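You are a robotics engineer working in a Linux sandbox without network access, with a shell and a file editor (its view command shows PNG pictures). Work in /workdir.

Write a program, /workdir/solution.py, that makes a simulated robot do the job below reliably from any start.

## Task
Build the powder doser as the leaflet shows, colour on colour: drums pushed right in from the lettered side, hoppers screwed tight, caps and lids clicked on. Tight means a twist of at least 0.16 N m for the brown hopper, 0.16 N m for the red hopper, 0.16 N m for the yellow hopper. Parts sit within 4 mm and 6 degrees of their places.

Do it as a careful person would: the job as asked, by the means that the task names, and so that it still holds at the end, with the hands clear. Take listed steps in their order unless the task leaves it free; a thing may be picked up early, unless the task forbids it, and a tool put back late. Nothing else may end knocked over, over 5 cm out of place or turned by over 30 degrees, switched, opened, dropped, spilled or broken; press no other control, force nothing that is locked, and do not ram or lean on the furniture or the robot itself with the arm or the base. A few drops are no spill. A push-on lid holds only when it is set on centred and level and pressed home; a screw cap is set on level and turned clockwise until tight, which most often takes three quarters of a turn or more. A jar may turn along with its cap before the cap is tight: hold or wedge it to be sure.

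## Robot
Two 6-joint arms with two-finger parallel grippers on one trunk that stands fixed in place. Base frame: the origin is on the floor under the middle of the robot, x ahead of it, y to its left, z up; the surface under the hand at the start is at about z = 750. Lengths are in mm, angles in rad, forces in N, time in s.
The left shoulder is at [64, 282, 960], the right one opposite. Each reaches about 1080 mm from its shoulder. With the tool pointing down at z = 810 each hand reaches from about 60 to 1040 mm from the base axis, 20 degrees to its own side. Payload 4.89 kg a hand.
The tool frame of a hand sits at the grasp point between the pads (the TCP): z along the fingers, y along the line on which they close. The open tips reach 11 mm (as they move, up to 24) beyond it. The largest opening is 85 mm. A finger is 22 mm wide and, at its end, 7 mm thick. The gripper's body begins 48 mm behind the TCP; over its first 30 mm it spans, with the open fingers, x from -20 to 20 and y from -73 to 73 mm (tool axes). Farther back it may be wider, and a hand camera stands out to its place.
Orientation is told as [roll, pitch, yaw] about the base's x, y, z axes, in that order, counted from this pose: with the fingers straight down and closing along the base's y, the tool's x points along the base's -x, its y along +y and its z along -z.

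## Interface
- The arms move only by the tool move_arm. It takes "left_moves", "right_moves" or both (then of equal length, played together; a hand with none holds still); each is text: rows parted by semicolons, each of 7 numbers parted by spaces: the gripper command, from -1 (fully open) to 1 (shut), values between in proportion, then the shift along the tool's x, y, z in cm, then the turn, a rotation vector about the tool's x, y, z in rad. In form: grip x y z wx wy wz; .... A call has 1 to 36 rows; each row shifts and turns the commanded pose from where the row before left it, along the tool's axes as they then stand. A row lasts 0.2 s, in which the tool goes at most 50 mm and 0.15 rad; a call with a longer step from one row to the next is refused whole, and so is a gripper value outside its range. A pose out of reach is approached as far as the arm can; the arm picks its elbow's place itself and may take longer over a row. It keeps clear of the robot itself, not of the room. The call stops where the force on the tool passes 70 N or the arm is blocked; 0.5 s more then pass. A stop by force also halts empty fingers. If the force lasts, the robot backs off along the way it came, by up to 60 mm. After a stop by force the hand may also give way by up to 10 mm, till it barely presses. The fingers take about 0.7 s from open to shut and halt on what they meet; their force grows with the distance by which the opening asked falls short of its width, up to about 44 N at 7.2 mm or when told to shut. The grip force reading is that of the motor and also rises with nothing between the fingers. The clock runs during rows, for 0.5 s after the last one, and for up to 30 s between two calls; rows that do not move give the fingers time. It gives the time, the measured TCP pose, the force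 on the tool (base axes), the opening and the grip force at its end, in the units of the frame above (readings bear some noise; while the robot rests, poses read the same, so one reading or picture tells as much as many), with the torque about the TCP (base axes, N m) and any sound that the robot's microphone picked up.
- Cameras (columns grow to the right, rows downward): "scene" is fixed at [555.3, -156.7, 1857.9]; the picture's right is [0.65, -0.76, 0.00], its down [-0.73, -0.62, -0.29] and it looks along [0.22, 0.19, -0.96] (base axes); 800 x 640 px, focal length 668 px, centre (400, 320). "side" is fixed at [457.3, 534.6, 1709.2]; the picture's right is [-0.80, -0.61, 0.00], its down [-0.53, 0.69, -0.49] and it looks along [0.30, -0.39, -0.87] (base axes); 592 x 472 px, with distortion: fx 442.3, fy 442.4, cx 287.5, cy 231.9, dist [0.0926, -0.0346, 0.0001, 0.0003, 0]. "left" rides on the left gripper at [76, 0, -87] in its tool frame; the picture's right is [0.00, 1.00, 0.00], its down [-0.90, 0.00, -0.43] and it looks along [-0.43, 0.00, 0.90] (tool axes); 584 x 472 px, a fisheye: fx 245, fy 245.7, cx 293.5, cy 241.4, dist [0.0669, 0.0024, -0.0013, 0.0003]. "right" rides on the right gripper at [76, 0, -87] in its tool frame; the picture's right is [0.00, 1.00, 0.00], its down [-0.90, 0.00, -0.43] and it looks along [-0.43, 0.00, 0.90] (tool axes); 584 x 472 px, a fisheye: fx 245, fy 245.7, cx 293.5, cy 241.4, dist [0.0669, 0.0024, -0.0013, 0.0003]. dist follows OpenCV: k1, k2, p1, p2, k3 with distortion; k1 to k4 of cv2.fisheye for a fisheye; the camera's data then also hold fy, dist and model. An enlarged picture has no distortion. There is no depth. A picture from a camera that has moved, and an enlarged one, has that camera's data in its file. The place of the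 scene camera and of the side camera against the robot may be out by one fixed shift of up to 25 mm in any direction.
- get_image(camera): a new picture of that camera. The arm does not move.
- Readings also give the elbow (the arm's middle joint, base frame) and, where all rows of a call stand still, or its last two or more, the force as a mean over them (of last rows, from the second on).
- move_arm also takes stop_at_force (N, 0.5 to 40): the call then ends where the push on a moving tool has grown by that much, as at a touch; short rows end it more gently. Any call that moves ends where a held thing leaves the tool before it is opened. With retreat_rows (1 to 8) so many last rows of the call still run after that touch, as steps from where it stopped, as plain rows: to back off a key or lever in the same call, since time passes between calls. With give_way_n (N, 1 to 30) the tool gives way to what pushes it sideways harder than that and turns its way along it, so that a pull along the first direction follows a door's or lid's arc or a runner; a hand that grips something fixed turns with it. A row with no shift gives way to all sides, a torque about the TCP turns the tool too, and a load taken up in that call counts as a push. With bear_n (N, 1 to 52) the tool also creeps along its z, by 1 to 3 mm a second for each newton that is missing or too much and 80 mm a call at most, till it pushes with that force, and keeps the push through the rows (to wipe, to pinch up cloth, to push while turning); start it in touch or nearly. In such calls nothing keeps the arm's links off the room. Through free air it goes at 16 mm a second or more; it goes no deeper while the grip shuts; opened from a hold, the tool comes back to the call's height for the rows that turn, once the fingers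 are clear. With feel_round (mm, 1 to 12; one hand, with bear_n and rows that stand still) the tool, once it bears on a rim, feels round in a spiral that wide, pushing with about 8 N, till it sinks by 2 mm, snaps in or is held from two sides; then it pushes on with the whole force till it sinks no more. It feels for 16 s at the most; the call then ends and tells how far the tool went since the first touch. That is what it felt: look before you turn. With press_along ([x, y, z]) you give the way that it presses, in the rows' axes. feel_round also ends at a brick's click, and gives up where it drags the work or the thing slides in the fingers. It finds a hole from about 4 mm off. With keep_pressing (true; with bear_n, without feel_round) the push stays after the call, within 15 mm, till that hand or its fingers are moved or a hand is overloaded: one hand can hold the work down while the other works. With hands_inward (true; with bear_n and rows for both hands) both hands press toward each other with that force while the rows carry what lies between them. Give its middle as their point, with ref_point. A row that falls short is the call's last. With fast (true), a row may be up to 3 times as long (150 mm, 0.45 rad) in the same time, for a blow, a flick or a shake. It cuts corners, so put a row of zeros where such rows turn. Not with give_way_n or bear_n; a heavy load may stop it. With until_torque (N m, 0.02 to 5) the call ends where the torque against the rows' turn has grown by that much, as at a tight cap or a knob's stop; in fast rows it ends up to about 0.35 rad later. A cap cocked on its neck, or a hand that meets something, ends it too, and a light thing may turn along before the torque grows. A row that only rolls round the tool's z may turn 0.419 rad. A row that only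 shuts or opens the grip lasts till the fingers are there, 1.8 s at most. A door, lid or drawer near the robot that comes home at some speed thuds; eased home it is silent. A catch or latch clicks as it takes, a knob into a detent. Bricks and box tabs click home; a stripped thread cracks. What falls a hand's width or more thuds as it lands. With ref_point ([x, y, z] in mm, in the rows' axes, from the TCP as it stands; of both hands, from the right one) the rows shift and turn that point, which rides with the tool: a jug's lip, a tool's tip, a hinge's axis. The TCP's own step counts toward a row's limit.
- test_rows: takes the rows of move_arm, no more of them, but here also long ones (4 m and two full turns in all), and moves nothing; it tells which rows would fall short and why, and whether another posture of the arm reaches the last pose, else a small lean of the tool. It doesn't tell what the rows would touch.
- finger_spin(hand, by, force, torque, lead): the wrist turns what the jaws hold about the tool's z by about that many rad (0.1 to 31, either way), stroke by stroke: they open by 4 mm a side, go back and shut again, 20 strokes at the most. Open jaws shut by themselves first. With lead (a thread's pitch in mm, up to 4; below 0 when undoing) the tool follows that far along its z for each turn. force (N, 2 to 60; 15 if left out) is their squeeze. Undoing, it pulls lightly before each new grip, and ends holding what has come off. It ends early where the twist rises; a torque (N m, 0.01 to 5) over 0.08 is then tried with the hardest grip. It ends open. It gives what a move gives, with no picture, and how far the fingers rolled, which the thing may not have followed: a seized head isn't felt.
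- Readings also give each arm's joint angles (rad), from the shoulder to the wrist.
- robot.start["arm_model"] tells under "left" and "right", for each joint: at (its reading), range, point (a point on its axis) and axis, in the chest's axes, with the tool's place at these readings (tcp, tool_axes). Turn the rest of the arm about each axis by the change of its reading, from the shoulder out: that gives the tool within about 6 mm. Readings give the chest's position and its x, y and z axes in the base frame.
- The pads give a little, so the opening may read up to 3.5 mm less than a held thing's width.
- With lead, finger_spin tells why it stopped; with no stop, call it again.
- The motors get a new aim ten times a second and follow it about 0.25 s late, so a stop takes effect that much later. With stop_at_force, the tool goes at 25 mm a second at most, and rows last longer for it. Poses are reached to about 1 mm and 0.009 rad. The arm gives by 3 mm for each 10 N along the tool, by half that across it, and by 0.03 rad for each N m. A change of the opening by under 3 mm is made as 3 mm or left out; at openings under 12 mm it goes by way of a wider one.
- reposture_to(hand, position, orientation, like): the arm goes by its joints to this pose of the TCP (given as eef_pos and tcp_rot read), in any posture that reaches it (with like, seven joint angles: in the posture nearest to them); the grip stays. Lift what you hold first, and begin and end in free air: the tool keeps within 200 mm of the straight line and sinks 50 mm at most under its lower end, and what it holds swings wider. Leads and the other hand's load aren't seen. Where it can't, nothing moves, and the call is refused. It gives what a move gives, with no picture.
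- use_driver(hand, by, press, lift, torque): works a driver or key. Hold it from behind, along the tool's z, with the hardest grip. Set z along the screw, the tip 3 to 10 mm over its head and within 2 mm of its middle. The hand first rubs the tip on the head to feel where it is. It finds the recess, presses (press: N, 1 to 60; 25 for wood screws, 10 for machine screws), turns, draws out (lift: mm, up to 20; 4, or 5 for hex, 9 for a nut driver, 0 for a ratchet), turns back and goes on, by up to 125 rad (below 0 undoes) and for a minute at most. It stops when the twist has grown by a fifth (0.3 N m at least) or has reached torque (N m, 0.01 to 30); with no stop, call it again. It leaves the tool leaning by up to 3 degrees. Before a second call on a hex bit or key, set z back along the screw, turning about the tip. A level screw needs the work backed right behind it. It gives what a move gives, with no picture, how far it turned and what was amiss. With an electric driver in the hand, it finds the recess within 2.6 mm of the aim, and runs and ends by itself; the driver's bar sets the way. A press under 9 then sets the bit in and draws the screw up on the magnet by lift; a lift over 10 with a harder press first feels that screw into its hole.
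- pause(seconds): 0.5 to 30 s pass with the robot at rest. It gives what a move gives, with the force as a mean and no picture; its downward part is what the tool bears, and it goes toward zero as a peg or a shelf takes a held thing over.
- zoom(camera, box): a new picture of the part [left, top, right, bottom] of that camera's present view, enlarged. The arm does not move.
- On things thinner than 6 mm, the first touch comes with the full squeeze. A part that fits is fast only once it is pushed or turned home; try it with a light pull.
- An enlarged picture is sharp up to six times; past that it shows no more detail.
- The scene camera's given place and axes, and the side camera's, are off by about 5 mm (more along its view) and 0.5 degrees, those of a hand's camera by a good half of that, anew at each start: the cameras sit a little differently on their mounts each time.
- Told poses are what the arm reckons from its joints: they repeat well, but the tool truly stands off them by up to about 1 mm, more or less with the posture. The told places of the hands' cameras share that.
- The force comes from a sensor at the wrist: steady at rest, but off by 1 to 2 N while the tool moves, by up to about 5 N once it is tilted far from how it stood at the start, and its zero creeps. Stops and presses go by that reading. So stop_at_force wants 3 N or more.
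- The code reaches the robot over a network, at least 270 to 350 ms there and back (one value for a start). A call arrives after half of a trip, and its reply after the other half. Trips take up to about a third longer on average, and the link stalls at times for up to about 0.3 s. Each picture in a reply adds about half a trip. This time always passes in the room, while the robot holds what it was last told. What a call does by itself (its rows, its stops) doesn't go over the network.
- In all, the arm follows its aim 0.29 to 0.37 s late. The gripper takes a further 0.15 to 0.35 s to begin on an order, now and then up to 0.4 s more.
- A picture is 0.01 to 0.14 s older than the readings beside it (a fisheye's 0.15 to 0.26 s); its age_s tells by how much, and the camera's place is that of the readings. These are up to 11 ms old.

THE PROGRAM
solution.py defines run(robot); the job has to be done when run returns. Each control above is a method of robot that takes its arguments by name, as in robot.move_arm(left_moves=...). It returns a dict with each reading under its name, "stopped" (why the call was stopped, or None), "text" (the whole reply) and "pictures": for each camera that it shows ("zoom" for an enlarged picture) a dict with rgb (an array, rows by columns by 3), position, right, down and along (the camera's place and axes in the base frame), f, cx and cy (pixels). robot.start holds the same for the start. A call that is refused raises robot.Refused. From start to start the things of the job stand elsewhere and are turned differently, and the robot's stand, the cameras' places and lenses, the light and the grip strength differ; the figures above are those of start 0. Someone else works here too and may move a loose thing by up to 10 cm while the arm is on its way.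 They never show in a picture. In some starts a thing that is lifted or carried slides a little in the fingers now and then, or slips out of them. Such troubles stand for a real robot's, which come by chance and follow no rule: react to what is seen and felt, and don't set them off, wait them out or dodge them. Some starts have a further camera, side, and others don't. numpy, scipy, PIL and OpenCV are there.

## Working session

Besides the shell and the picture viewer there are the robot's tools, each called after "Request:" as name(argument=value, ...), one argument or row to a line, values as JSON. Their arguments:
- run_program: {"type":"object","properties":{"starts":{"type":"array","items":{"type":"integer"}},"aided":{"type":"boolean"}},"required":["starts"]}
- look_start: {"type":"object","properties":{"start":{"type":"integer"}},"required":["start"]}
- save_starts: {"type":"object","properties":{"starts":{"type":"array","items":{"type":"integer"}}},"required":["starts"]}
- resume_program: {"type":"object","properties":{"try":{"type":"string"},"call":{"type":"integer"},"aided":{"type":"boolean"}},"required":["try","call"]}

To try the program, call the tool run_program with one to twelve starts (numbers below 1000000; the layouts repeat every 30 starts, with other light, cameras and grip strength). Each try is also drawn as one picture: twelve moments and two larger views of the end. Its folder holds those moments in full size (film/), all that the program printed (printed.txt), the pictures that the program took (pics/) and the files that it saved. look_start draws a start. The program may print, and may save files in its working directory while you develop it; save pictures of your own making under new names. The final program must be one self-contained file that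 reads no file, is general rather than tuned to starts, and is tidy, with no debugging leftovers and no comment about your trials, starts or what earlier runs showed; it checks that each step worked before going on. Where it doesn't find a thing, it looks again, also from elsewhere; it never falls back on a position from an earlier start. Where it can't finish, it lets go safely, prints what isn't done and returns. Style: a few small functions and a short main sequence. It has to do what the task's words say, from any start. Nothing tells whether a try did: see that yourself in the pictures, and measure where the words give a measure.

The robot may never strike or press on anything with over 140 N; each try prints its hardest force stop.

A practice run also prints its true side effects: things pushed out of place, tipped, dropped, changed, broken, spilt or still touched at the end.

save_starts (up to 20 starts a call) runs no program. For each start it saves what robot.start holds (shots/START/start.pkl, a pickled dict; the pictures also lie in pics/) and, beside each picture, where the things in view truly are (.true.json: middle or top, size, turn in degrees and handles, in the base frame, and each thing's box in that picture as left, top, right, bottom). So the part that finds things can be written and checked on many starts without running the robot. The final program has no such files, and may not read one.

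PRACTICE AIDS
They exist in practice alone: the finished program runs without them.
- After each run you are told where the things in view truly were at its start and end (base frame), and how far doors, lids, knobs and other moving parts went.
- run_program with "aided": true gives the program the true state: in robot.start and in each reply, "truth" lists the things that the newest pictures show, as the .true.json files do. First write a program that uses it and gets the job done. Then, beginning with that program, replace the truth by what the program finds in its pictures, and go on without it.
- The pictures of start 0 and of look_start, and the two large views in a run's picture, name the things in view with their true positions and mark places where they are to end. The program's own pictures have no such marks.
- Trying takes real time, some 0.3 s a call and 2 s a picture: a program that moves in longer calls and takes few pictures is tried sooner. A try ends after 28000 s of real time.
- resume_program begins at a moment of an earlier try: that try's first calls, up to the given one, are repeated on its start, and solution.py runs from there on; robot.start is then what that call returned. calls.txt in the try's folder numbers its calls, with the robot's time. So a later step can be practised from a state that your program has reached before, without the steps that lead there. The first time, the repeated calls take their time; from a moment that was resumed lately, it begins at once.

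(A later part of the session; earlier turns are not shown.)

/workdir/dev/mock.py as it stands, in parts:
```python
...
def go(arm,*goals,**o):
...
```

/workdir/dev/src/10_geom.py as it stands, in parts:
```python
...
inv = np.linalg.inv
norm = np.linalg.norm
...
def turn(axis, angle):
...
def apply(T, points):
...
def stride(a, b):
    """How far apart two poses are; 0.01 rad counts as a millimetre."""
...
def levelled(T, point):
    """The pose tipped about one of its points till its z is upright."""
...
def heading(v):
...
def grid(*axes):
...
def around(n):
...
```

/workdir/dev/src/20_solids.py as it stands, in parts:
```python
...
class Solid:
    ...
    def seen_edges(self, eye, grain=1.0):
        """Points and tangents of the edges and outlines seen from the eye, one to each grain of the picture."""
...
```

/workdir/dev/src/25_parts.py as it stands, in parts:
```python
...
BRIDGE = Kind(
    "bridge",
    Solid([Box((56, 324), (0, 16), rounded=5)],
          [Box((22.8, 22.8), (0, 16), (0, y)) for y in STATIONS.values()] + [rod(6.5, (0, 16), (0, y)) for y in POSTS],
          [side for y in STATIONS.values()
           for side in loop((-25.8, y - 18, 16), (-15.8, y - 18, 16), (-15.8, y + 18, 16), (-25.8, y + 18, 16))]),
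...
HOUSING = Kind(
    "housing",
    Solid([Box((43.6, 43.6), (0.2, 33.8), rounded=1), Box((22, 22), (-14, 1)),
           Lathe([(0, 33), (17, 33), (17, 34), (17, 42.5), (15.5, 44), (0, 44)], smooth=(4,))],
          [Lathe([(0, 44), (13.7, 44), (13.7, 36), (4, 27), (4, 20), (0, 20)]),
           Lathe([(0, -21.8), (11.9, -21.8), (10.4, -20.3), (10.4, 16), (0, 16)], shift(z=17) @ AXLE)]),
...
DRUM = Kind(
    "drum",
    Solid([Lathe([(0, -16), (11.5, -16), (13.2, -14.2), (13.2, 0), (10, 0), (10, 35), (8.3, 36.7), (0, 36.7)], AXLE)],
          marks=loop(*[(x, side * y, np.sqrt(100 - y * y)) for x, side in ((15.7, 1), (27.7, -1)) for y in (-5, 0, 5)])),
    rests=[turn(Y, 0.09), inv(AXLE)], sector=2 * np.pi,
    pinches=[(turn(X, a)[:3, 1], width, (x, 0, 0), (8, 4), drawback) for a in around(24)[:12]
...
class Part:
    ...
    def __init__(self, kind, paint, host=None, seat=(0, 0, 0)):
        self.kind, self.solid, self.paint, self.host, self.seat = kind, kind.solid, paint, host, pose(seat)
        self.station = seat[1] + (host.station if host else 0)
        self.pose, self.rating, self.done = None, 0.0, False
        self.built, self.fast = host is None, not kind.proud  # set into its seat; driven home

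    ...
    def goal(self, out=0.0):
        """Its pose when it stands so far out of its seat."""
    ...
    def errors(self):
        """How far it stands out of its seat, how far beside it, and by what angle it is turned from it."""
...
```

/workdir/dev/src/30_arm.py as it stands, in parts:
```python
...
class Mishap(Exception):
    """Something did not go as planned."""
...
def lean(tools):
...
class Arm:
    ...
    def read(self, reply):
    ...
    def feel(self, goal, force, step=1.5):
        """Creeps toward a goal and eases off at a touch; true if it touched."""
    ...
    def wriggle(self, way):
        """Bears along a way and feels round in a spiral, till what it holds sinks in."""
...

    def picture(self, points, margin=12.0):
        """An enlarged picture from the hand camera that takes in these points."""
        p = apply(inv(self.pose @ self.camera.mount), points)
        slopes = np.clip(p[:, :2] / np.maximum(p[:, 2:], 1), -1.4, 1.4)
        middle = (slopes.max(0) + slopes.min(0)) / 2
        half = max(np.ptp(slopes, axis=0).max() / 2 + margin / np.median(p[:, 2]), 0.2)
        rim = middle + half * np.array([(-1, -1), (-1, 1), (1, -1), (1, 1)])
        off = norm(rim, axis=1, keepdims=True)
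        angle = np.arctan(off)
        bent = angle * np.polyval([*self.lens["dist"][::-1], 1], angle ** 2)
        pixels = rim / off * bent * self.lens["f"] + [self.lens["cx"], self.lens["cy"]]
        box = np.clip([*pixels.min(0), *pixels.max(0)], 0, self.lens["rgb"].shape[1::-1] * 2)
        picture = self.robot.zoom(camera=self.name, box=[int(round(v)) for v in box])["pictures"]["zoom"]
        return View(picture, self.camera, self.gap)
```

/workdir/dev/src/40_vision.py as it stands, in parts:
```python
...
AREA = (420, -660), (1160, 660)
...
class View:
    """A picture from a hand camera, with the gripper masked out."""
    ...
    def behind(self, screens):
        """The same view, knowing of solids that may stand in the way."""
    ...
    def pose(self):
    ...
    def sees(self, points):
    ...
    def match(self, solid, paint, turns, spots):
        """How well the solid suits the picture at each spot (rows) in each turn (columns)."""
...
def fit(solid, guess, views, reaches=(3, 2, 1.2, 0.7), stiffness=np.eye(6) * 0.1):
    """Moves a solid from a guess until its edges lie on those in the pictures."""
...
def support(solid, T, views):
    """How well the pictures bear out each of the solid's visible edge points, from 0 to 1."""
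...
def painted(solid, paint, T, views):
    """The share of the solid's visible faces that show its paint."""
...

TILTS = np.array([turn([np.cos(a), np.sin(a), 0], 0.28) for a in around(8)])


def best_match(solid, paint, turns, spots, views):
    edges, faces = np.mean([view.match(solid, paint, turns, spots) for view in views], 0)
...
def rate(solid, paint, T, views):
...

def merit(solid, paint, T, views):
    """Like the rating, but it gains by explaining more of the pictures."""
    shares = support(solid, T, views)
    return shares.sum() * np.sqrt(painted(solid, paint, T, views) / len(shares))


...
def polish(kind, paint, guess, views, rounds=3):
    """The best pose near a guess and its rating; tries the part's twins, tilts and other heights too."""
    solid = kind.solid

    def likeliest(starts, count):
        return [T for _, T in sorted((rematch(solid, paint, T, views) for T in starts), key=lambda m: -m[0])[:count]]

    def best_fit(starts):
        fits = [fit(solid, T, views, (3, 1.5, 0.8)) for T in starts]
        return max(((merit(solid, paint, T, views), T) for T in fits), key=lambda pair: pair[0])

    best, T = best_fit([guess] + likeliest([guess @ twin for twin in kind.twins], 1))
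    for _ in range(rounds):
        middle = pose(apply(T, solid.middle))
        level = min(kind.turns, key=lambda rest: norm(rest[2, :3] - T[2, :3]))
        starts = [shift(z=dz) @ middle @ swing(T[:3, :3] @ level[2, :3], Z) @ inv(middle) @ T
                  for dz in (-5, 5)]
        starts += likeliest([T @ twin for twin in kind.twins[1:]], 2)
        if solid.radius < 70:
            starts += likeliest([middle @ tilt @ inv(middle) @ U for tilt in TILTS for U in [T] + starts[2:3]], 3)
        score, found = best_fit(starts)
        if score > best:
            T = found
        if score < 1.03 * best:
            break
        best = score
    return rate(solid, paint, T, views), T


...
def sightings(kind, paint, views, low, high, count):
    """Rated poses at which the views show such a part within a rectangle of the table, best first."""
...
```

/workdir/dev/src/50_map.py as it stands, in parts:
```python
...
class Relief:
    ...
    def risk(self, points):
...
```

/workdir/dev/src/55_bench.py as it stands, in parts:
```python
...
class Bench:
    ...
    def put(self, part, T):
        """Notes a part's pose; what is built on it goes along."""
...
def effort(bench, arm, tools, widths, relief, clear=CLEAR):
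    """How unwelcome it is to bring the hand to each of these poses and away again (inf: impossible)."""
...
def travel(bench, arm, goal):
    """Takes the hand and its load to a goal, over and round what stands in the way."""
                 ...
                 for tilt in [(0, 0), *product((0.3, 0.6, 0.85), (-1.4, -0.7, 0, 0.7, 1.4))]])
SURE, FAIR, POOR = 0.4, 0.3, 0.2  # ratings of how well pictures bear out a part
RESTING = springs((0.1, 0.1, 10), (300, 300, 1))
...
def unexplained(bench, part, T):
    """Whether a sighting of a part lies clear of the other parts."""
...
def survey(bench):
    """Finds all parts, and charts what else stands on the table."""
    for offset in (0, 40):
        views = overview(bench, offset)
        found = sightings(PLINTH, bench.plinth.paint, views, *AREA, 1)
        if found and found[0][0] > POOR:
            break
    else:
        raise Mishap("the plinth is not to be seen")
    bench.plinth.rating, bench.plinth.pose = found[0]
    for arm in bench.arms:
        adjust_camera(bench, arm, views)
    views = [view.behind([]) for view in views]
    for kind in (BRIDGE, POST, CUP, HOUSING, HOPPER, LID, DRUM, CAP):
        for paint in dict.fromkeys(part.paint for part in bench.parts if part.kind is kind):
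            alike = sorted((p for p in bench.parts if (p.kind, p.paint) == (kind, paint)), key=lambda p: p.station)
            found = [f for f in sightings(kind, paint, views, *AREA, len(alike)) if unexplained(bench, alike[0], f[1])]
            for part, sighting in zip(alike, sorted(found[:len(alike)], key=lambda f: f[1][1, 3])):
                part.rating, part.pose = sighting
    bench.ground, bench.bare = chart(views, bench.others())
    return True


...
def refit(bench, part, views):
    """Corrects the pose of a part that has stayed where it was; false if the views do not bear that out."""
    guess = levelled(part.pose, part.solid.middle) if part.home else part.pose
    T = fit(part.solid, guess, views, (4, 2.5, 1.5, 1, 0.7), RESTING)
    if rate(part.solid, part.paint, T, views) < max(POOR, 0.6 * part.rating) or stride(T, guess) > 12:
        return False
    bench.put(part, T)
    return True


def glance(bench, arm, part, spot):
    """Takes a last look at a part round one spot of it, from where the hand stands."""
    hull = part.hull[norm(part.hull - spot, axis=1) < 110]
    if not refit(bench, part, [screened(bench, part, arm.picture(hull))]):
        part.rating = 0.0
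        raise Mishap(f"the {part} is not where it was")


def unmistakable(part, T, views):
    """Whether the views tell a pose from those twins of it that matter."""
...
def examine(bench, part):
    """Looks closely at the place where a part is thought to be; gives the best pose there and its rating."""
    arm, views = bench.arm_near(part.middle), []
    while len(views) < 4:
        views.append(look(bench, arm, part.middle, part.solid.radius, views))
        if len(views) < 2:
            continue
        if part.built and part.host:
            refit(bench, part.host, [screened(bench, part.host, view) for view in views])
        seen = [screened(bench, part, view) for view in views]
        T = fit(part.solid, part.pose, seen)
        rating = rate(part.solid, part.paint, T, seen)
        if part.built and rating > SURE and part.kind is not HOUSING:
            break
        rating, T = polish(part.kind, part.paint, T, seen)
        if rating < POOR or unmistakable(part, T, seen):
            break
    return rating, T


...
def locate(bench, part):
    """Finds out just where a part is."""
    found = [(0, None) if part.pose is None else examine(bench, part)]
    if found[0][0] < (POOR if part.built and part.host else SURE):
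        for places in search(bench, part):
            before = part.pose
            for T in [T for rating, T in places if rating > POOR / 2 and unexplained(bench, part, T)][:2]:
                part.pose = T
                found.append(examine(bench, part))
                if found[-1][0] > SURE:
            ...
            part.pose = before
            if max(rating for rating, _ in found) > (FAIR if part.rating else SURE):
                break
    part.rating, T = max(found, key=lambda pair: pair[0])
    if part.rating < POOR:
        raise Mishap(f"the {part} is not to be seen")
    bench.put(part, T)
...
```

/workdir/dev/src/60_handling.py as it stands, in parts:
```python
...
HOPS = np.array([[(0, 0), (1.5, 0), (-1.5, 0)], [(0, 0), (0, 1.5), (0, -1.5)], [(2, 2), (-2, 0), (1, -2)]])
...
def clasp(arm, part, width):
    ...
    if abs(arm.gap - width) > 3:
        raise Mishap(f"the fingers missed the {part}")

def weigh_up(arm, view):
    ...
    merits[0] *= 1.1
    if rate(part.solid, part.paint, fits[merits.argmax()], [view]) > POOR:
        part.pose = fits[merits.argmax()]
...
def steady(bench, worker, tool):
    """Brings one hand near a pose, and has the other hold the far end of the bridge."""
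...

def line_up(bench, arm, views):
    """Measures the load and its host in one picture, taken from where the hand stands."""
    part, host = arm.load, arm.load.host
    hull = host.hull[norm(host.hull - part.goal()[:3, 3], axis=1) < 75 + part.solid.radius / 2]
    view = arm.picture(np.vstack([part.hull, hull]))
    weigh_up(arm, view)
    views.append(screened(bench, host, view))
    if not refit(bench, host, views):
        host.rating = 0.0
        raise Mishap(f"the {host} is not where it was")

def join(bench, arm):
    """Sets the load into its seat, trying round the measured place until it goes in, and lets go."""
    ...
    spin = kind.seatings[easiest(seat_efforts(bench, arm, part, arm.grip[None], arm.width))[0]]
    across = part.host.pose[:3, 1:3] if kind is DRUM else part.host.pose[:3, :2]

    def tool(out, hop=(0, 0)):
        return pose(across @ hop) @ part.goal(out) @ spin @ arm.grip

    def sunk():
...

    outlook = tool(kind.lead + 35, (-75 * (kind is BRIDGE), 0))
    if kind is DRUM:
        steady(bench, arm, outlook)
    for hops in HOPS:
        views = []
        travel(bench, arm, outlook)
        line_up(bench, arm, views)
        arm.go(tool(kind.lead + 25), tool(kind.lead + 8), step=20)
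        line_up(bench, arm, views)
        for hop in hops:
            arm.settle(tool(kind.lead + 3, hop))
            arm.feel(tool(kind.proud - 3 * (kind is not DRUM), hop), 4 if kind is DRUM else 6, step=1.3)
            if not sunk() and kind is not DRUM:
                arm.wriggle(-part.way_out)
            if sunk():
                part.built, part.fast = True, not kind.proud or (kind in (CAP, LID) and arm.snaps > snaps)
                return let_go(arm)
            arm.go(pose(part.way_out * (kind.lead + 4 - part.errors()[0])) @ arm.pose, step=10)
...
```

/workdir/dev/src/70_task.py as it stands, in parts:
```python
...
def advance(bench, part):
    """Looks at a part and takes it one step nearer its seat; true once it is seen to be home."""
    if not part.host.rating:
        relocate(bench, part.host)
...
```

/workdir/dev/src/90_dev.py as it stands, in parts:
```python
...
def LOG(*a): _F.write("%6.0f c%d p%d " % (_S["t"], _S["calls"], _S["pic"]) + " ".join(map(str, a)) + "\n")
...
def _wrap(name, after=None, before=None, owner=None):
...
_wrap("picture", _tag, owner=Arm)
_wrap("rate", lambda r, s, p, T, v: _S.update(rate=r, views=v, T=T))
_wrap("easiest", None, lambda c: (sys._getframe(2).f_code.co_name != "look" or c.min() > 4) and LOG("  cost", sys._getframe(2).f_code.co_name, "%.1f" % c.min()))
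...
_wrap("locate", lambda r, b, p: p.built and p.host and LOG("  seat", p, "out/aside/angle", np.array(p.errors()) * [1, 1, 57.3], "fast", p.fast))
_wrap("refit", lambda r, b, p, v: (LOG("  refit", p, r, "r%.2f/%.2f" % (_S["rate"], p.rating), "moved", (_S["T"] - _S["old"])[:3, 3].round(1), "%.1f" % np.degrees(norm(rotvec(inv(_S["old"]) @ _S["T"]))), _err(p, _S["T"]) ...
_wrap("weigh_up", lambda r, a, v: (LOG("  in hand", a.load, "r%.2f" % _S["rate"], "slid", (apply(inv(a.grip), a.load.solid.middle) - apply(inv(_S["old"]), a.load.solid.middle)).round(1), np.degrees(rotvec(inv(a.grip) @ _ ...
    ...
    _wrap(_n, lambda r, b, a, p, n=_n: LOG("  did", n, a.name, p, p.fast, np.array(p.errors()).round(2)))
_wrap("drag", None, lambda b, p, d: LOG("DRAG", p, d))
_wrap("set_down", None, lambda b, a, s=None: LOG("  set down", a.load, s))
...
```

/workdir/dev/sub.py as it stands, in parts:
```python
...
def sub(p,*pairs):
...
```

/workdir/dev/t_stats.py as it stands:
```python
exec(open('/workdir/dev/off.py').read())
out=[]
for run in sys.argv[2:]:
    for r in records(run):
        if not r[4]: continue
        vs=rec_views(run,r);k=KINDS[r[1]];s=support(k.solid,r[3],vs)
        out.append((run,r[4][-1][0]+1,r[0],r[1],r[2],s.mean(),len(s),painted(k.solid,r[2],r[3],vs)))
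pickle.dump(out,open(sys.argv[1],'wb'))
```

```bash
cd /workdir; export OMP_NUM_THREADS=1; (python dev/t_stats.py /tmp/s1.pkl 027_start13 027_start9 027_start0 &  python dev/t_stats.py /tmp/s2.pkl 027_start2 027_start12 027_start14; wait); cat > /tmp/t.py <<'EOF'
import pickle,numpy as np,re,collections
out=pickle.load(open('/tmp/s1.pkl','rb'))+pickle.load(open('/tmp/s2.pkl','rb'))
err={}
for s in (13,9,0,2,12,14):
    for l in open(f'/workdir/runs/027_start{s}/log.txt'):
        m=re.match(r'\s*\d+ c\d+ p(\d+)\s+(examine|refit|in hand) (?:\w+ )?(plinth|bridge|upright|cup|cap|housing|drum|hopper|lid)\b.*?(?:true-err \[(.*)\])?\s*$',l)
        if m: err[f'027_start{s}',int(m[1]),m[2].split()[-1],m[3]]=np.linalg.norm([float(x) for x in m[4].split()]) if m[4] else -1
G=collections.defaultdict(list)
for run,p,tag,k,paint,sup,n,pa in out:
    t=sup*np.sqrt(min(1,4*pa))/(.75 if k=='hopper' else 1);e=err.get((run,p,tag,k),-1)
    G[tag,k].append((t,n,e,run[9:],p))
for key in sorted(G):
    g=sorted(G[key]);good=[x for x in g if x[2]<3.5];bad=[x for x in g if x[2]>=3.5]
    print(key,len(good),'med %.2f'%np.median([x[0] for x in good]),'low',' '.join('%.2f(n%d %s:%d)'%(x[0],x[1],x[3],x[4]) for x in good[:4]),'| BAD',' '.join('%.2f(e%.0f %s:%d)'%(x[0],x[2],x[3],x[4]) for x in bad[::-1][:4]))
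EOF
python /tmp/t.py
```

```text
('examine', 'bridge') 53 med 0.68 low 0.56(n581 0:227) 0.57(n757 0:200) 0.58(n585 0:240) 0.58(n592 0:268) | BAD 0.50(e12 14:112) 0.47(e9 14:114) 0.46(e13 14:110) 0.45(e7 14:105)
('examine', 'cap') 41 med 0.78 low 0.67(n203 0:144) 0.72(n203 0:141) 0.73(n203 13:118) 0.74(n203 2:168) | BAD 0.02(e89 12:114)
('examine', 'cup') 39 med 0.65 low 0.56(n475 0:98) 0.57(n530 2:110) 0.58(n527 0:76) 0.59(n476 12:52) | BAD 0.34(e246 2:58) 0.30(e295 2:60) 0.22(e251 2:52) 0.20(e90 14:57)
('examine', 'drum') 58 med 0.71 low 0.58(n240 13:340) 0.61(n745 0:274) 0.63(n411 0:185) 0.64(n206 13:344) | BAD 0.24(e132 13:323) 0.18(e134 13:187)
('examine', 'hopper') 15 med 0.64 low 0.55(n812 13:352) 0.58(n798 13:442) 0.59(n822 13:426) 0.60(n842 13:432) | BAD 
('examine', 'housing') 80 med 0.68 low 0.59(n709 0:156) 0.61(n1016 0:177) 0.61(n765 0:255) 0.61(n1492 9:147) | BAD 0.60(e5 14:156) 0.59(e4 0:146) 0.45(e6 0:150) 0.44(e6 14:160)
('examine', 'lid') 9 med 0.77 low 0.68(n433 13:472) 0.68(n430 13:475) 0.69(n431 13:466) 0.75(n431 13:455) | BAD 
('examine', 'plinth') 34 med 0.58 low 0.45(n817 0:192) 0.50(n835 13:200) 0.50(n884 0:266) 0.51(n895 0:251) | BAD 0.36(e53 0:198)
('examine', 'upright') 25 med 0.66 low 0.58(n612 12:87) 0.59(n612 12:70) 0.59(n608 13:78) 0.60(n617 14:87) | BAD 0.35(e25 12:73)
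('hand', 'bridge') 19 med 0.69 low 0.49(n309 0:119) 0.56(n360 0:120) 0.61(n313 0:118) 0.63(n340 14:125) | BAD 
('hand', 'cap') 38 med 0.63 low 0.46(n64 0:127) 0.56(n72 13:116) 0.57(n64 0:128) 0.57(n69 12:106) | BAD 
('hand', 'cup') 53 med 0.65 low 0.45(n202 2:96) 0.52(n224 2:121) 0.52(n225 0:94) 0.55(n223 2:104) | BAD 0.64(e4 12:49)
('hand', 'drum') 134 med 0.73 low 0.52(n127 2:307) 0.54(n128 2:231) 0.56(n90 13:337) 0.56(n139 9:195) | BAD 0.41(e5 0:249) 0.37(e4 0:248)
('hand', 'hopper') 10 med 0.80 low 0.59(n402 13:406) 0.71(n278 13:434) 0.78(n294 13:436) 0.79(n294 13:435) | BAD 
('hand', 'housing') 90 med 0.61 low 0.38(n311 9:176) 0.47(n309 9:223) 0.47(n309 2:198) 0.47(n305 9:169) | BAD 0.71(e4 14:172) 0.68(e4 0:148) 0.64(e4 9:139) 0.47(e5 14:158)
('hand', 'lid') 9 med 0.73 low 0.58(n138 13:469) 0.63(n139 13:468) 0.66(n140 13:470) 0.68(n142 13:446) | BAD 
('hand', 'upright') 34 med 0.63 low 0.51(n100 2:129) 0.52(n102 12:89) 0.53(n113 0:102) 0.55(n106 0:110) | BAD 0.66(e6 9:92) 0.51(e4 2:137)
('refit', 'bridge') 289 med 0.75 low 0.45(n193 0:144) 0.46(n228 0:141) 0.57(n160 13:479) 0.57(n173 14:148) | BAD 0.35(e6 14:108)
('refit', 'cap') 28 med 0.73 low 0.65(n79 0:131) 0.66(n78 2:158) 0.67(n80 13:105) 0.68(n77 9:131) | BAD 
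('refit', 'cup') 18 med 0.62 low 0.59(n275 13:63) 0.60(n274 14:47) 0.60(n275 2:103) 0.60(n274 2:120) | BAD 0.07(e65 14:55) 0.01(e64 2:111) 0.01(e74 9:66)
('refit', 'drum') 45 med 0.73 low 0.65(n194 13:332) 0.68(n201 12:214) 0.68(n200 0:245) 0.69(n197 13:171) | BAD 
('refit', 'hopper') 19 med 0.69 low 0.59(n414 13:433) 0.61(n396 13:422) 0.63(n425 13:387) 0.64(n397 13:440) | BAD 
('refit', 'housing') 115 med 0.59 low 0.15(n52 14:262) 0.15(n39 14:234) 0.16(n34 14:247) 0.18(n61 2:279) | BAD 0.74(e4 0:147) 0.52(e5 14:157) 0.30(e4 14:277)
('refit', 'lid') 6 med 0.73 low 0.61(n175 13:473) 0.64(n219 13:467) 0.72(n219 13:456) 0.73(n219 13:445) | BAD 
('refit', 'plinth') 141 med 0.74 low 0.46(n507 9:104) 0.51(n570 0:87) 0.52(n1016 0:88) 0.53(n542 0:240) | BAD 
('refit', 'upright') 13 med 0.79 low 0.74(n208 0:101) 0.76(n211 2:136) 0.76(n217 13:79) 0.78(n209 12:88) | BAD 
```

```bash
cd /workdir; grep -E " p(19[0-9]|20[0-1]) " runs/027_start0/log.txt | cut -c1-170; echo; grep -E " p(10[0-9]|11[0-9]|12[0-2]) " runs/027_start14/log.txt | cut -c1-170; echo; grep -h MISHAP runs/027_start*/log.txt | cut -c18- | sed 's/^[0-9 p]*//' | sort | uniq -c | sort -rn
```

```text
  1231 c564 p190   in hand drum r0.64 slid [-0.   0.   0.1] [-0.  0. -0.] true-err [-1.8  0.2 -0.7]
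  1231 c564 p190   set down drum None
  1231 c564 p190   cost set_down 0.0
  1236 c565 p190      move_arm {} None stops so far: 1, the hardest at 576 N
  1238 c566 p190      move_arm {} None stops so far: 1, the hardest at 576 N
  1240 c567 p190      move_arm {} None stops so far: 1, the hardest at 576 N
  1243 c568 p190      move_arm {'stop_at_force': 4} stopped in row 13 (right hand): the force on the tool changed by as much as was asked; the commanded pose now lies on 
  1245 c569 p190      move_arm {} None stops so far: 1, the hardest at 576 N
  1245 c569 p190   feel set_down True short [ 0.6  0.1 11.1] F [-0.3  1.  -0.1] lean 0.13 
  1246 c570 p190      move_arm {} None stops so far: 1, the hardest at 576 N
  1248 c571 p190      move_arm {} None stops so far: 1, the hardest at 576 N
  1252 c572 p190      move_arm {} None stops so far: 1, the hardest at 576 N
  1256 c573 p190      move_arm {} None stops so far: 1, the hardest at 576 N
  1260 c575 p191      move_arm {} None stops so far: 1, the hardest at 576 N
  1260 c576 p192   examine plinth r0.38 n2 [820.5  52.2 749.3] [ 0.6 -0.6  0.3] moved 1.7 true-err [ 0.4  0.1 -0.7]
  1263 c577 p192      move_arm {} None stops so far: 1, the hardest at 576 N
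  1267 c579 p193      move_arm {} None stops so far: 1, the hardest at 576 N
  1270 c581 p194      move_arm {} None stops so far: 1, the hardest at 576 N
  1270 c582 p195   cost look 4.1
  1277 c583 p195      move_arm {} None stops so far: 1, the hardest at 576 N
  1277 c584 p196   sight plinth slate 0.22@[819  52 758] 0.18@[820  -2 759] 0.17@[810  70 775]
  1287 c585 p196      move_arm {} None stops so far: 1, the hardest at 576 N
  1291 c586 p196      move_arm {} None stops so far: 1, the hardest at 576 N
  1294 c588 p197      move_arm {} None stops so far: 1, the hardest at 576 N
  1294 c589 p198   examine plinth r0.28 n2 [818.6  -0.8 744. ] [0.4 2.9 0.1] moved 6.8 true-err [ -1.  -52.8  -6. ]
  1299 c590 p198      move_arm {} None stops so far: 1, the hardest at 576 N
  1303 c591 p198      move_arm {} None stops so far: 1, the hardest at 576 N
  1309 c593 p199      move_arm {} None stops so far: 1, the hardest at 576 N
  1309 c594 p200   refit plinth True r0.55/0.38 moved [-0.4  0.3 -0.1] 0.9 true-err [ 0.   0.5 -0.8]
  1309 c594 p200   examine bridge r0.40 n2 [818.8  51.8 835.1] [ 0.1  1.6 -0.1] moved 3.1 true-err [-1.  -0.2 -0.9]
  1309 c594 p200   seat bridge out/aside/angle [-0.06  1.1   1.71] fast True
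  1312 c595 p200      move_arm {} None stops so far: 1, the hardest at 576 N
  1318 c597 p201      move_arm {} None stops so far: 1, the hardest at 576 N

   583 c268 p103   sight bridge beech 0.30@[782  54 758] 0.28@[782  72 758] 0.27@[783 139 755] 0.25@[789 -33 756]
   594 c272 p105   examine bridge r0.38 n2 [782.6  53.3 751.3] [-0.1 -1.1  2.5] moved 2.7 true-err [-0.5  0.3 -6.7]
   603 c276 p107   examine bridge r0.34 n2 [783.7  72.7 748.9] [ 0.5 -3.8  2.7] moved 7.3 true-err [ 0.2 19.6 -9.1]
   603 c276 p107   cost plan 24.6
   608 c278 p108   refit bridge True r0.31/0.38 moved [0.5 0.4 0.5] 0.1 true-err [-0.   0.7 -6.1]
   614 c281 p108   feel reach_for True short [ 0.6 -0.9  5.1] F [0.5 0.5 0.8] lean 0.02 
   614 c281 p108 MISHAP the fingers met something on their way to the bridge
   626 c287 p110   examine bridge r0.41 n2 [786.3  53.6 745.4] [ 0.  -4.4  2.6] moved 7.2 true-err [  2.6   0.6 -12.7]
   626 c287 p110   cost plan 33.0
   626 c287 p110 MISHAP there is no safe way to get at it
   638 c293 p112   examine bridge r0.42 n2 [785.8  53.4 745.9] [-0.  -3.4  2.6] moved 1.8 true-err [  2.3   0.4 -12.2]
   638 c293 p112   cost plan 31.8
   638 c293 p112 MISHAP there is no safe way to get at it
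   649 c299 p114   examine bridge r0.41 n2 [784.5  54.1 749. ] [-0.1 -3.4  2.5] moved 3.5 true-err [ 1.   1.1 -9. ]
   649 c299 p114   cost plan 28.6
   649 c299 p114 MISHAP there is no safe way to get at it
   661 c305 p116   examine bridge r0.38 n2 [782.6  55.2 751. ] [-0.  -0.9  2.5] moved 4.5 true-err [-0.5  2.2 -7. ]
   681 c313 p120   sight bridge beech 0.38@[784  54 769] 0.33@[784  76 769] 0.28@[787  -6 756] 0.27@[782 142 771]
   690 c317 p122   examine bridge r0.64 n2 [781.   53.7 758. ] [-0.  17.6  2.6] moved 12.3 true-err [ 0.4  0.8 -0.4]
   690 c317 p122   cost plan 1.7

     19 MISHAP the red housing is not where it was
     15 MISHAP the brown housing is not where it was
      3 MISHAP there is no safe way to get at it
      2 MISHAP the drum slipped out of the fingers
      2 MISHAP the bridge is not where it was
      2 ISHAP the cup is not where it was
      1 MISHAP the yellow housing is not where it was
      1 MISHAP the fingers missed the cap
      1 MISHAP the fingers met something on their way to the cap
      1 MISHAP the fingers met something on their way to the bridge
      1 MISHAP the cup is not where it was
      1 ISHAP the upright slipped out of the fingers
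      1 ISHAP the bridge slipped out of the fingers
```

```bash
cd /workdir; export OMP_NUM_THREADS=1; python - <<'EOF'
exec(open('/workdir/dev/sub.py').read())
sub('40_vision.py', '''TILTS = np.array([turn([np.cos(a), np.sin(a), 0], 0.28) for a in around(8)])


''', '''def tilted(solid, T):
    """A pose tipped every way, by as much as lifts the solid's rim 10 mm, or by 0.28 at the most."""
    middle = pose(apply(T, solid.middle))
    hull = apply(inv(middle) @ T, solid.hull)
    axes = [turn(Z, a)[:3, 0] for a in around(8) + heading(T[:3, 1])]
    return [middle @ turn(axis, min(0.28, 10 / np.cross(axis, hull)[:, 2].max())) @ inv(middle) @ T for axis in axes]


''',
'''        if solid.radius < 70:
            starts += likeliest([middle @ tilt @ inv(middle) @ U for tilt in TILTS for U in [T] + starts[2:3]], 3)
''', '''        starts += likeliest([tipped for U in [T] + starts[2:3] for tipped in tilted(solid, U)], 3)
''',
'''def merit(solid, paint, T, views):''', '''def trust(part, T, views):
    """How well pictures bear out a part at a pose: mostly by its edges, as sheen can hide its paint."""
    colour = min(4 * painted(part.solid, part.paint, T, views), 1)
    return support(part.solid, T, views).mean() * np.sqrt(colour) / (0.75 if part.solid.glass else 1)


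def merit(solid, paint, T, views):''')
sub('25_parts.py', '''        self.pose, self.rating, self.done = None, 0.0, False''', '''        self.pose, self.doubted, self.done = None, False, False''')
sub('55_bench.py',
'''SURE, FAIR, POOR = 0.4, 0.3, 0.2  # ratings of how well pictures bear out a part''', '''SURE, FAIR, POOR = 0.52, 0.42, 0.33  # degrees of trust''',
'''        if found and found[0][0] > POOR:''', '''        if found and found[0][0] > 0.2:''',
'''    bench.plinth.rating, bench.plinth.pose = found[0]''', '''    bench.plinth.pose = found[0][1]''',
'''            found = [f for f in sightings(kind, paint, views, *AREA, len(alike)) if unexplained(bench, alike[0], f[1])]
            for part, sighting in zip(alike, sorted(found[:len(alike)], key=lambda f: f[1][1, 3])):
                part.rating, part.pose = sighting
''', '''            found = [T for _, T in sightings(kind, paint, views, *AREA, len(alike)) if unexplained(bench, alike[0], T)]
            for part, T in zip(alike, sorted(found[:len(alike)], key=lambda T: T[1, 3])):
                part.pose = T
''',
'''    """Corrects the pose of a part that has stayed where it was; false if the views do not bear that out."""
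    guess = levelled(part.pose, part.solid.middle) if part.home else part.pose
    T = fit(part.solid, guess, views, (4, 2.5, 1.5, 1, 0.7), RESTING)
    if rate(part.solid, part.paint, T, views) < max(POOR, 0.6 * part.rating) or stride(T, guess) > 12:
        return False
    bench.put(part, T)
    return True
''', '''    """Corrects the pose of a part that has stayed where it was; false if the views do not bear that out."""
    guess = levelled(part.pose, part.solid.middle) if part.home else part.pose
    if part.built and len(support(part.solid, guess, views)) < 70:
        return True
    T = fit(part.solid, guess, views, (4, 2.5, 1.5, 1, 0.7), RESTING)
    part.doubted = trust(part, T, views) < POOR or stride(T, guess) > 12
    if not part.doubted:
        bench.put(part, T)
    return not part.doubted
''',
'''        part.rating = 0.0
        raise Mishap(f"the {part} is not where it was")''', '''        raise Mishap(f"the {part} is not where it was")''',
'''gives the best pose there and its rating."""''', '''gives the trust in the best pose there, and that."""''',
'''        rating = rate(part.solid, part.paint, T, seen)
        if part.built and rating > SURE and part.kind is not HOUSING:
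            break
        rating, T = polish(part.kind, part.paint, T, seen)
        if rating < POOR or unmistakable(part, T, seen):
            break
    return rating, T
''', '''        if part.built and trust(part, T, seen) > SURE and part.kind is not HOUSING:
            break
        T = polish(part.kind, part.paint, T, seen)[1]
        if trust(part, T, seen) < POOR or unmistakable(part, T, seen):
            break
    return trust(part, T, seen), T
''',
'''    if found[0][0] < (POOR if part.built and part.host else SURE):''', '''    if found[0][0] < (FAIR if part.built else SURE):''',
'''if rating > POOR / 2 and''', '''if rating > 0.1 and''',
'''            if max(rating for rating, _ in found) > (FAIR if part.rating else SURE):
                break
    part.rating, T = max(found, key=lambda pair: pair[0])
    if part.rating < POOR:
        raise''', '''            if max(score for score, _ in found) > (SURE if part.doubted else FAIR):
                break
    score, T = max(found, key=lambda pair: pair[0])
    part.doubted = score < POOR
    if part.doubted:
        raise''')
sub('60_handling.py',
'''    if rate(part.solid, part.paint, fits[merits.argmax()], [view]) > POOR:''', '''    if trust(part, fits[merits.argmax()], [view]) > POOR:''',
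'''        host.rating = 0.0
''', '',
'''        raise Mishap(f"the fingers missed the {part}")''', '''        raise Mishap(f"the fingers missed the {part} and shut to {arm.gap:.0f} mm")''',
'''def line_up(bench, arm, views):
    """Measures the load and its host in one picture, taken from where the hand stands."""
    part, host = arm.load, arm.load.host
    hull = host.hull[norm(host.hull - part.goal()[:3, 3], axis=1) < 75 + part.solid.radius / 2]
    view = arm.picture(np.vstack([part.hull, hull]))
''', '''def round_seat(part, points):
    return points[norm(points - part.goal()[:3, 3], axis=1) < 75 + part.solid.radius / 2]


def outlook(bench, arm, tool):
    """A pose near this one from which the camera sees the load's host past the gripper and the load."""
    part, host, relief = arm.load, arm.load.host, bench.relief()
    tools = np.array([pose(offset) @ tool for offset in grid((0, -75, 75, 150), [0], (0, 70))])
    cost = effort(bench, arm, tools, arm.width, relief, 10) + norm((tools - tool)[:, :3, 3], axis=1) / 250
    cost += relief.risk(apply(tools @ inv(arm.grip), part.solid.hull[::5]))
    for k, T in enumerate(tools):
        view = arm.foresee(T)
        edges = apply(host.pose, host.solid.seen_edges(apply(inv(host.pose), view.eye))[0])
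        cost[k] += 0.5 / (view.sees(round_seat(part, edges)).mean() + 0.05)
    return tools[np.argmin(cost)]


def line_up(bench, arm, views):
    """Measures the load and its host in one picture, taken from where the hand stands."""
    part, host = arm.load, arm.load.host
    view = arm.picture(np.vstack([part.hull, round_seat(part, host.hull)]))
''',
'''    across = part.host.pose[:3, 1:3] if kind is DRUM else part.host.pose[:3, :2]

    def tool(out, hop=(0, 0)):
        return pose(across @ hop) @ part.goal(out) @ spin @ arm.grip
''', '''    across = part.host.pose[:3, [2, 1] if kind is DRUM else [0, 1]]

    def tool(out, hop=(0, 0)):
        high = 1.5 * (kind is DRUM) * Z  # a drum that comes in high lifts its housing, one that comes in low jams
        return pose(across @ hop + high) @ part.goal(out) @ spin @ arm.grip
''',
'''    outlook = tool(kind.lead + 35, (-75 * (kind is BRIDGE), 0))
    if kind is DRUM:
        steady(bench, arm, outlook)
    for hops in HOPS:
        views = []
        travel(bench, arm, outlook)
        line_up(bench, arm, views)
        arm.go(tool(kind.lead + 25), tool(kind.lead + 8), step=20)
''', '''    first = outlook(bench, arm, tool(kind.lead + 35))
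    if kind is DRUM:
        steady(bench, arm, first)
    for hops in HOPS:
        views = []
        travel(bench, arm, first)
        line_up(bench, arm, views)
        if stride(arm.pose, tool(kind.lead + 25)) > 30:
            travel(bench, arm, tool(kind.lead + 25))
        arm.go(tool(kind.lead + 8), step=20)
''',
'''            arm.feel(tool(kind.proud - 3 * (kind is not DRUM), hop), 4 if kind is DRUM else 6, step=1.3)
            if not sunk() and kind is not DRUM:
                arm.wriggle(-part.way_out)
''', '''            arm.feel(tool(kind.proud - 3 * (kind is not DRUM), hop), 4 if kind is DRUM else 6, step=1.3)
            if not sunk() and kind is not DRUM:
                arm.wriggle(-part.way_out)
            elif not sunk() and part.errors()[0] < kind.lead - 6:
                arm.feel(tool(kind.proud, hop), 6, step=1.3)
''')
sub('30_arm.py', '''    def picture(self, points, margin=12.0):''', '''    def foresee(self, tool):
        """A blank view, as the hand camera would have it past its load from this pose."""
        axes = dict(zip(("right", "down", "along", "position"), (tool @ self.camera.told)[:3].T))
        view = View({"rgb": np.zeros((200, 200, 3)), "f": 90, "cx": 100, "cy": 100, **axes}, self.camera, self.gap)
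        return view.behind([(self.load.solid, tool @ inv(self.grip))])

    def picture(self, points, margin=12.0):''')
sub('70_task.py', '''    if not part.host.rating:''', '''    if part.host.doubted:''')
sub('90_dev.py', '''_wrap("rate", lambda r, s, p, T, v: _S.update(rate=r, views=v, T=T))''', '''_wrap("trust", lambda r, p, T, v: _S.update(rate=r, views=v, T=T))''',
'''"r%.2f/%.2f" % (_S["rate"], p.rating)''', '''"r%.2f n%d" % (_S["rate"], len(support(p.solid, p.pose, v)))''',
'''lambda b, p, v: _S.update(old=p.pose))''', '''lambda b, p, v: _S.update(old=p.pose, T=p.pose, rate=-1))''',
'''_wrap("drag", None''', '''_wrap("outlook", lambda r, b, a, T: LOG("  outlook", (r - T)[:3, 3], "lean %.2f" % lean(T)))
_wrap("drag", None''')
EOF
grep -n "rating" dev/src/[2-7]*.py dev/mock.py | cut -c1-170; cat dev/mock.py
```

```text
dev/src/40_vision.py:261:    return [view for rating, view in rated[:count] if rating > 0.25 * rated[0][0]]
dev/src/40_vision.py:299:    """Like the rating, but it gains by explaining more of the pictures."""
dev/src/40_vision.py:313:    """The best pose near a guess and its rating; tries the part's twins, tilts and other heights too."""
dev/src/40_vision.py:343:    for rating, T in sorted(rated, key=lambda pair: -pair[0]):
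dev/src/40_vision.py:345:            kept.append((rating, T))
dev/src/40_vision.py:364:            rating, T = refine(guess, near)
dev/src/40_vision.py:365:            rated.append((rating * min(len(near) / 3, 1), T))
dev/src/55_bench.py:255:            for T in [T for rating, T in places if rating > 0.1 and unexplained(bench, part, T)][:2]:
dev/mock.py:72:        for a,b in zip(A,B): a.pose=b.pose;a.rating=.5
exec(open('/workdir/dev/off.py').read())
import traceback
class Refused(Exception): pass
class Mock:
    Refused=Refused
    def __init__(s,start):
        s.start=FakeRobot(start).start;s.state={k:v for k,v in s.start.items() if k!='pictures'};s.calls=s.rows=s.pics=0;s.stop={'left':0,'right':0}
    def reply(s,**k): s.calls+=1;return {**s.state,'stopped':None,'text':'',**k}
    def move_arm(s,left_moves=None,right_moves=None,**o):
        n='left' if left_moves else 'right';T=pose(s.state[n+'_eef_pos'],Rotation.from_euler('xyz',s.state[n+'_tcp_rot']).as_matrix()@DOWN)
        for row in (left_moves or right_moves).split(';'):
            v=np.array(row.split(),float);assert norm(v[1:4])<=5 and norm(v[4:])<=.15,v;s.rows+=1
            T=T@pose(v[1:4]*10,Rotation.from_rotvec(v[4:]).as_matrix())
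            if not np.isfinite(Posture(1 if n=='left' else -1,T).strain): print('   !unreachable row',n,show(T))
        s.state[n+'_eef_pos']=T[:3,3];s.state[n+'_tcp_rot']=Rotation.from_matrix(T[:3,:3]@DOWN.T).as_euler('xyz')
        g=(1-v[0])*42.5
        if g>1: s.stop[n]=0
        s.state[n+'_finger_gap']=max(g,s.stop[n])
        return s.reply(text="heard: snap" if 'bear_n' in o else '')
    def finger_spin(s,**k): return s.reply(stopped='torque asked')
class Dummy:
    def __init__(s,arm): s.eye=(arm.pose@arm.camera.mount)[:3,3]
    def behind(s,x): return s
def _pic(arm,points,margin=12): arm.robot.pics+=1;return Dummy(arm)
Arm.picture=_pic
def refit(*a): return True
def weigh_up(*a): pass
def examine(bench,part):
    arm,views=bench.arm_near(part.middle),[]
    for _ in range(2): views.append(look(bench,arm,part.middle,part.solid.radius,views))
    return .6,part.pose
_clasp=clasp
def clasp(arm,part,width): arm.robot.stop[arm.name]=width;_clasp(arm,part,width)
_pinch=pinch
def pinch(bench,arm,part): _pinch(bench,arm,part);part.fast=True;part.sink()
def _feel(arm,goal,force,step=1.5):
    f=sys._getframe(1).f_code.co_name
    if f=='set_down': goal=shift(z=12)@goal
    if f=='join' and arm.load.kind is not DRUM: goal=shift(z=3)@goal
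    if f=='press': goal=shift(z=7)@goal
    arm.move(goal,step=step);return f in('set_down','press','join')
Arm.feel=_feel
_easiest=easiest
LOG=[]
def easiest(cost):
    f=sys._getframe(1).f_code.co_name
    if f!='look' or cost.min()>4.5: LOG.append('%s %.1f'%(f,cost.min()))
    return _easiest(cost)
_pick=pick
def pick(bench,part,*c):
    arm=_pick(bench,part,*c);LOG.append('[%s w%.0f l%.2f]'%(arm.name[0],arm.width,lean(arm.pose)));return arm
_go=Arm.go
def go(arm,*goals,**o):
    if sys._getframe(1).f_code.co_name=='travel':
        l=sys._getframe(1).f_locals;r=[arm.pose,*goals];way=np.vstack([arm.between(a,b,np.linspace(0,1,30)) for a,b in zip(r,r[1:])])
        d=l['relief'].depth(apply(way,l['points']),4).max();k=links_depth(arm.posture(way),l['relief']).max()
        if d>-5 or k>0: LOG.append('!route(%s %.0f %.0f)'%(sys._getframe(2).f_code.co_name,d,k))
    _go(arm,*goals,**o)
Arm.go=go
_drag=drag
def drag(b,p,d): LOG.append('DRAG %s %.0f'%(p,d));_drag(b,p,d)
_persist=persist
def persist(bench,step,*a,**k):
    r=_persist(bench,step,*a,**k)
    t=' '.join(LOG)
    if t and (VERBOSE or '!' in t or 'DRAG' in t or 'look' in t or not r or max([float(x) for x in t.split() if x.replace('.','').isdigit()])>2.5): print('  ',a[0] if a else '',r,t)
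    LOG.clear();return r
def survey(bench):
    found=found_parts(START);bench.ground,bench.bare=pickle.load(open(f'/workdir/dev/found/chart{START}.pkl','rb'))
    for key in {(p.kind,p.paint) for p in bench.parts}:
        A=sorted([p for p in bench.parts if (p.kind,p.paint)==key],key=lambda p:p.station);B=sorted([p for p in found if (p.kind,p.paint)==key],key=lambda p:p.pose[1,3])
        for a,b in zip(A,B): a.pose=b.pose;a.rating=.5
    for arm in bench.arms: arm.move(arm.rest)
    return True
VERBOSE='v' in sys.argv
for START in [int(a) for a in sys.argv[1:] if a!='v']:
    r=Mock(START);t=time.time();print('START',START);run(r);print('  calls',r.calls,'rows',r.rows,'pics',r.pics,'cpu %.0f'%(time.time()-t))
```

```bash
cd /workdir; export OMP_NUM_THREADS=1; python - <<'EOF'
s=open('dev/mock.py').read()
s=s.replace("_drag=drag","""_outlook=outlook
def outlook(b,a,T):
    r=_outlook(b,a,T);d=(r-T)[:3,3];OUT.setdefault(a.load.kind.name,[]).append('%d/%d'%(round(d[0]),round(d[2])));return r
OUT={}
_drag=drag""").replace("print('  calls'","print('  ',{k:' '.join(v) for k,v in OUT.items()});OUT.clear();print('  calls'")
open('dev/mock.py','w').write(s)
EOF
(python dev/mock.py 0 2 9 > /tmp/a.txt & python dev/mock.py 12 13 14 > /tmp/b.txt; wait); cat /tmp/a.txt /tmp/b.txt | cut -c1-330
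```

```text
START 0
   plinth True clear_way 0.1 [l w44 l0.00] set_down 0.0 DRAG plinth 46 drag 0.0
   bridge True DRAG bridge 61 drag 0.3
   brown hopper True plan 5.0 [l w56 l0.54] set_down 0.0 plan 1.3 [l w56 l0.82] join 0.6 screw 0.0
   yellow hopper True plan 3.7 [r w56 l0.03] set_down 0.0 plan 1.4 [r w56 l0.52] join 1.1 screw 0.4
The doser is built.
   {'cup': '0/0 0/0 0/0', 'upright': '0/0 0/0', 'bridge': '-75/0', 'cap': '0/0 0/0', 'housing': '0/0 0/0 0/0', 'drum': '75/70 150/70 75/70', 'hopper': '0/0 0/0 0/0', 'lid': '0/0 0/0 0/0'}
  calls 553 rows 4684 pics 228 cpu 23
START 2
   plinth True DRAG plinth 26 drag 0.0
   bridge True DRAG bridge 23 drag 0.3
   drum True plan 5.5 [r w20 l0.09] set_down 0.0 plan 2.3 [r w26 l0.09] join 2.3
   drum True plan 3.5 [r w26 l0.10] join 2.3
   red hopper True plan 3.9 [r w56 l0.23] set_down 0.1 plan 1.5 [r w56 l0.52] join 1.1 screw 0.0
   brown hopper True plan 5.6 [l w56 l0.56] set_down 0.1 plan 1.3 [l w56 l0.79] join 0.7 screw 0.2
The doser is built.
   {'cup': '0/0 0/0 0/0', 'upright': '0/0 0/0', 'bridge': '75/0', 'cap': '0/0 0/0', 'housing': '0/0 0/0 0/0', 'drum': '75/70 75/70 150/70', 'hopper': '0/0 0/0 0/0', 'lid': '0/0 0/0 0/0'}
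  calls 561 rows 4896 pics 228 cpu 24
START 9
   bridge True DRAG bridge 6 drag 0.3
   cap True plan 5.9 [r w23 l0.01] set_down 0.0 plan 2.5 [r w23 l0.79] join 1.3 press 0.0
The doser is built.
   {'cup': '0/0 0/0 0/0', 'upright': '0/0 0/0', 'bridge': '75/0', 'cap': '0/0 0/0', 'housing': '0/0 0/70 0/0', 'drum': '0/0 150/70 150/70', 'hopper': '0/0 0/0 0/0', 'lid': '0/0 0/0 0/0'}
  calls 522 rows 4419 pics 217 cpu 22
START 12
   red housing True plan 3.5 [r w44 l0.52] set_down 0.3 plan 0.2 [l w44 l0.00] join 0.0
   drum True plan 8.5 [l w26 l0.27] join 0.9
   red hopper True plan 3.8 [r w56 l0.26] set_down 0.0 plan 1.3 [l w56 l0.79] join 0.6 screw 0.0
   brown hopper True plan 5.3 [l w56 l0.52] set_down 0.0 plan 1.2 [l w56 l0.79] join 0.6 screw 0.0
The doser is built.
   {'cup': '0/0 0/0 0/0', 'upright': '0/0 0/0', 'bridge': '-75/0', 'cap': '0/0 0/0', 'housing': '0/0 0/0 0/70', 'drum': '75/70 75/70 150/70', 'hopper': '0/0 0/0 0/0', 'lid': '0/0 0/0 0/0'}
  calls 536 rows 4477 pics 222 cpu 23
START 13
   cap True plan 8.3 [l w23 l0.80] set_down 0.6 plan 2.5 [l w23 l0.79] join 1.3 press 0.0
   drum True plan 3.1 [r w26 l0.04] join 2.7
   brown hopper True plan 3.7 [l w56 l0.02] set_down 0.0 plan 1.2 [l w56 l0.79] join 0.6 screw 0.0
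The doser is built.
   {'cup': '0/0 0/0 0/0', 'upright': '0/0 0/0', 'bridge': '-75/0', 'cap': '0/0 0/0', 'housing': '0/0 0/70 0/70', 'drum': '0/0 150/70 0/0', 'hopper': '0/0 0/0 0/0', 'lid': '0/0 0/0 0/0'}
  calls 523 rows 4340 pics 218 cpu 22
START 14
   brown hopper True plan 3.8 [l w56 l0.29] set_down 0.0 plan 3.7 [l w56 l0.00] set_down 0.0 plan 2.4 [l w56 l0.58] join 1.2 screw 0.0
The doser is built.
   {'cup': '0/0 0/0 0/0', 'upright': '0/0 0/0', 'bridge': '-75/0', 'cap': '0/0 0/0', 'housing': '0/0 0/70 0/0', 'drum': '150/70 150/70 150/70', 'hopper': '0/0 0/0 0/0', 'lid': '0/0 0/0 0/0'}
  calls 524 rows 4336 pics 218 cpu 22
```

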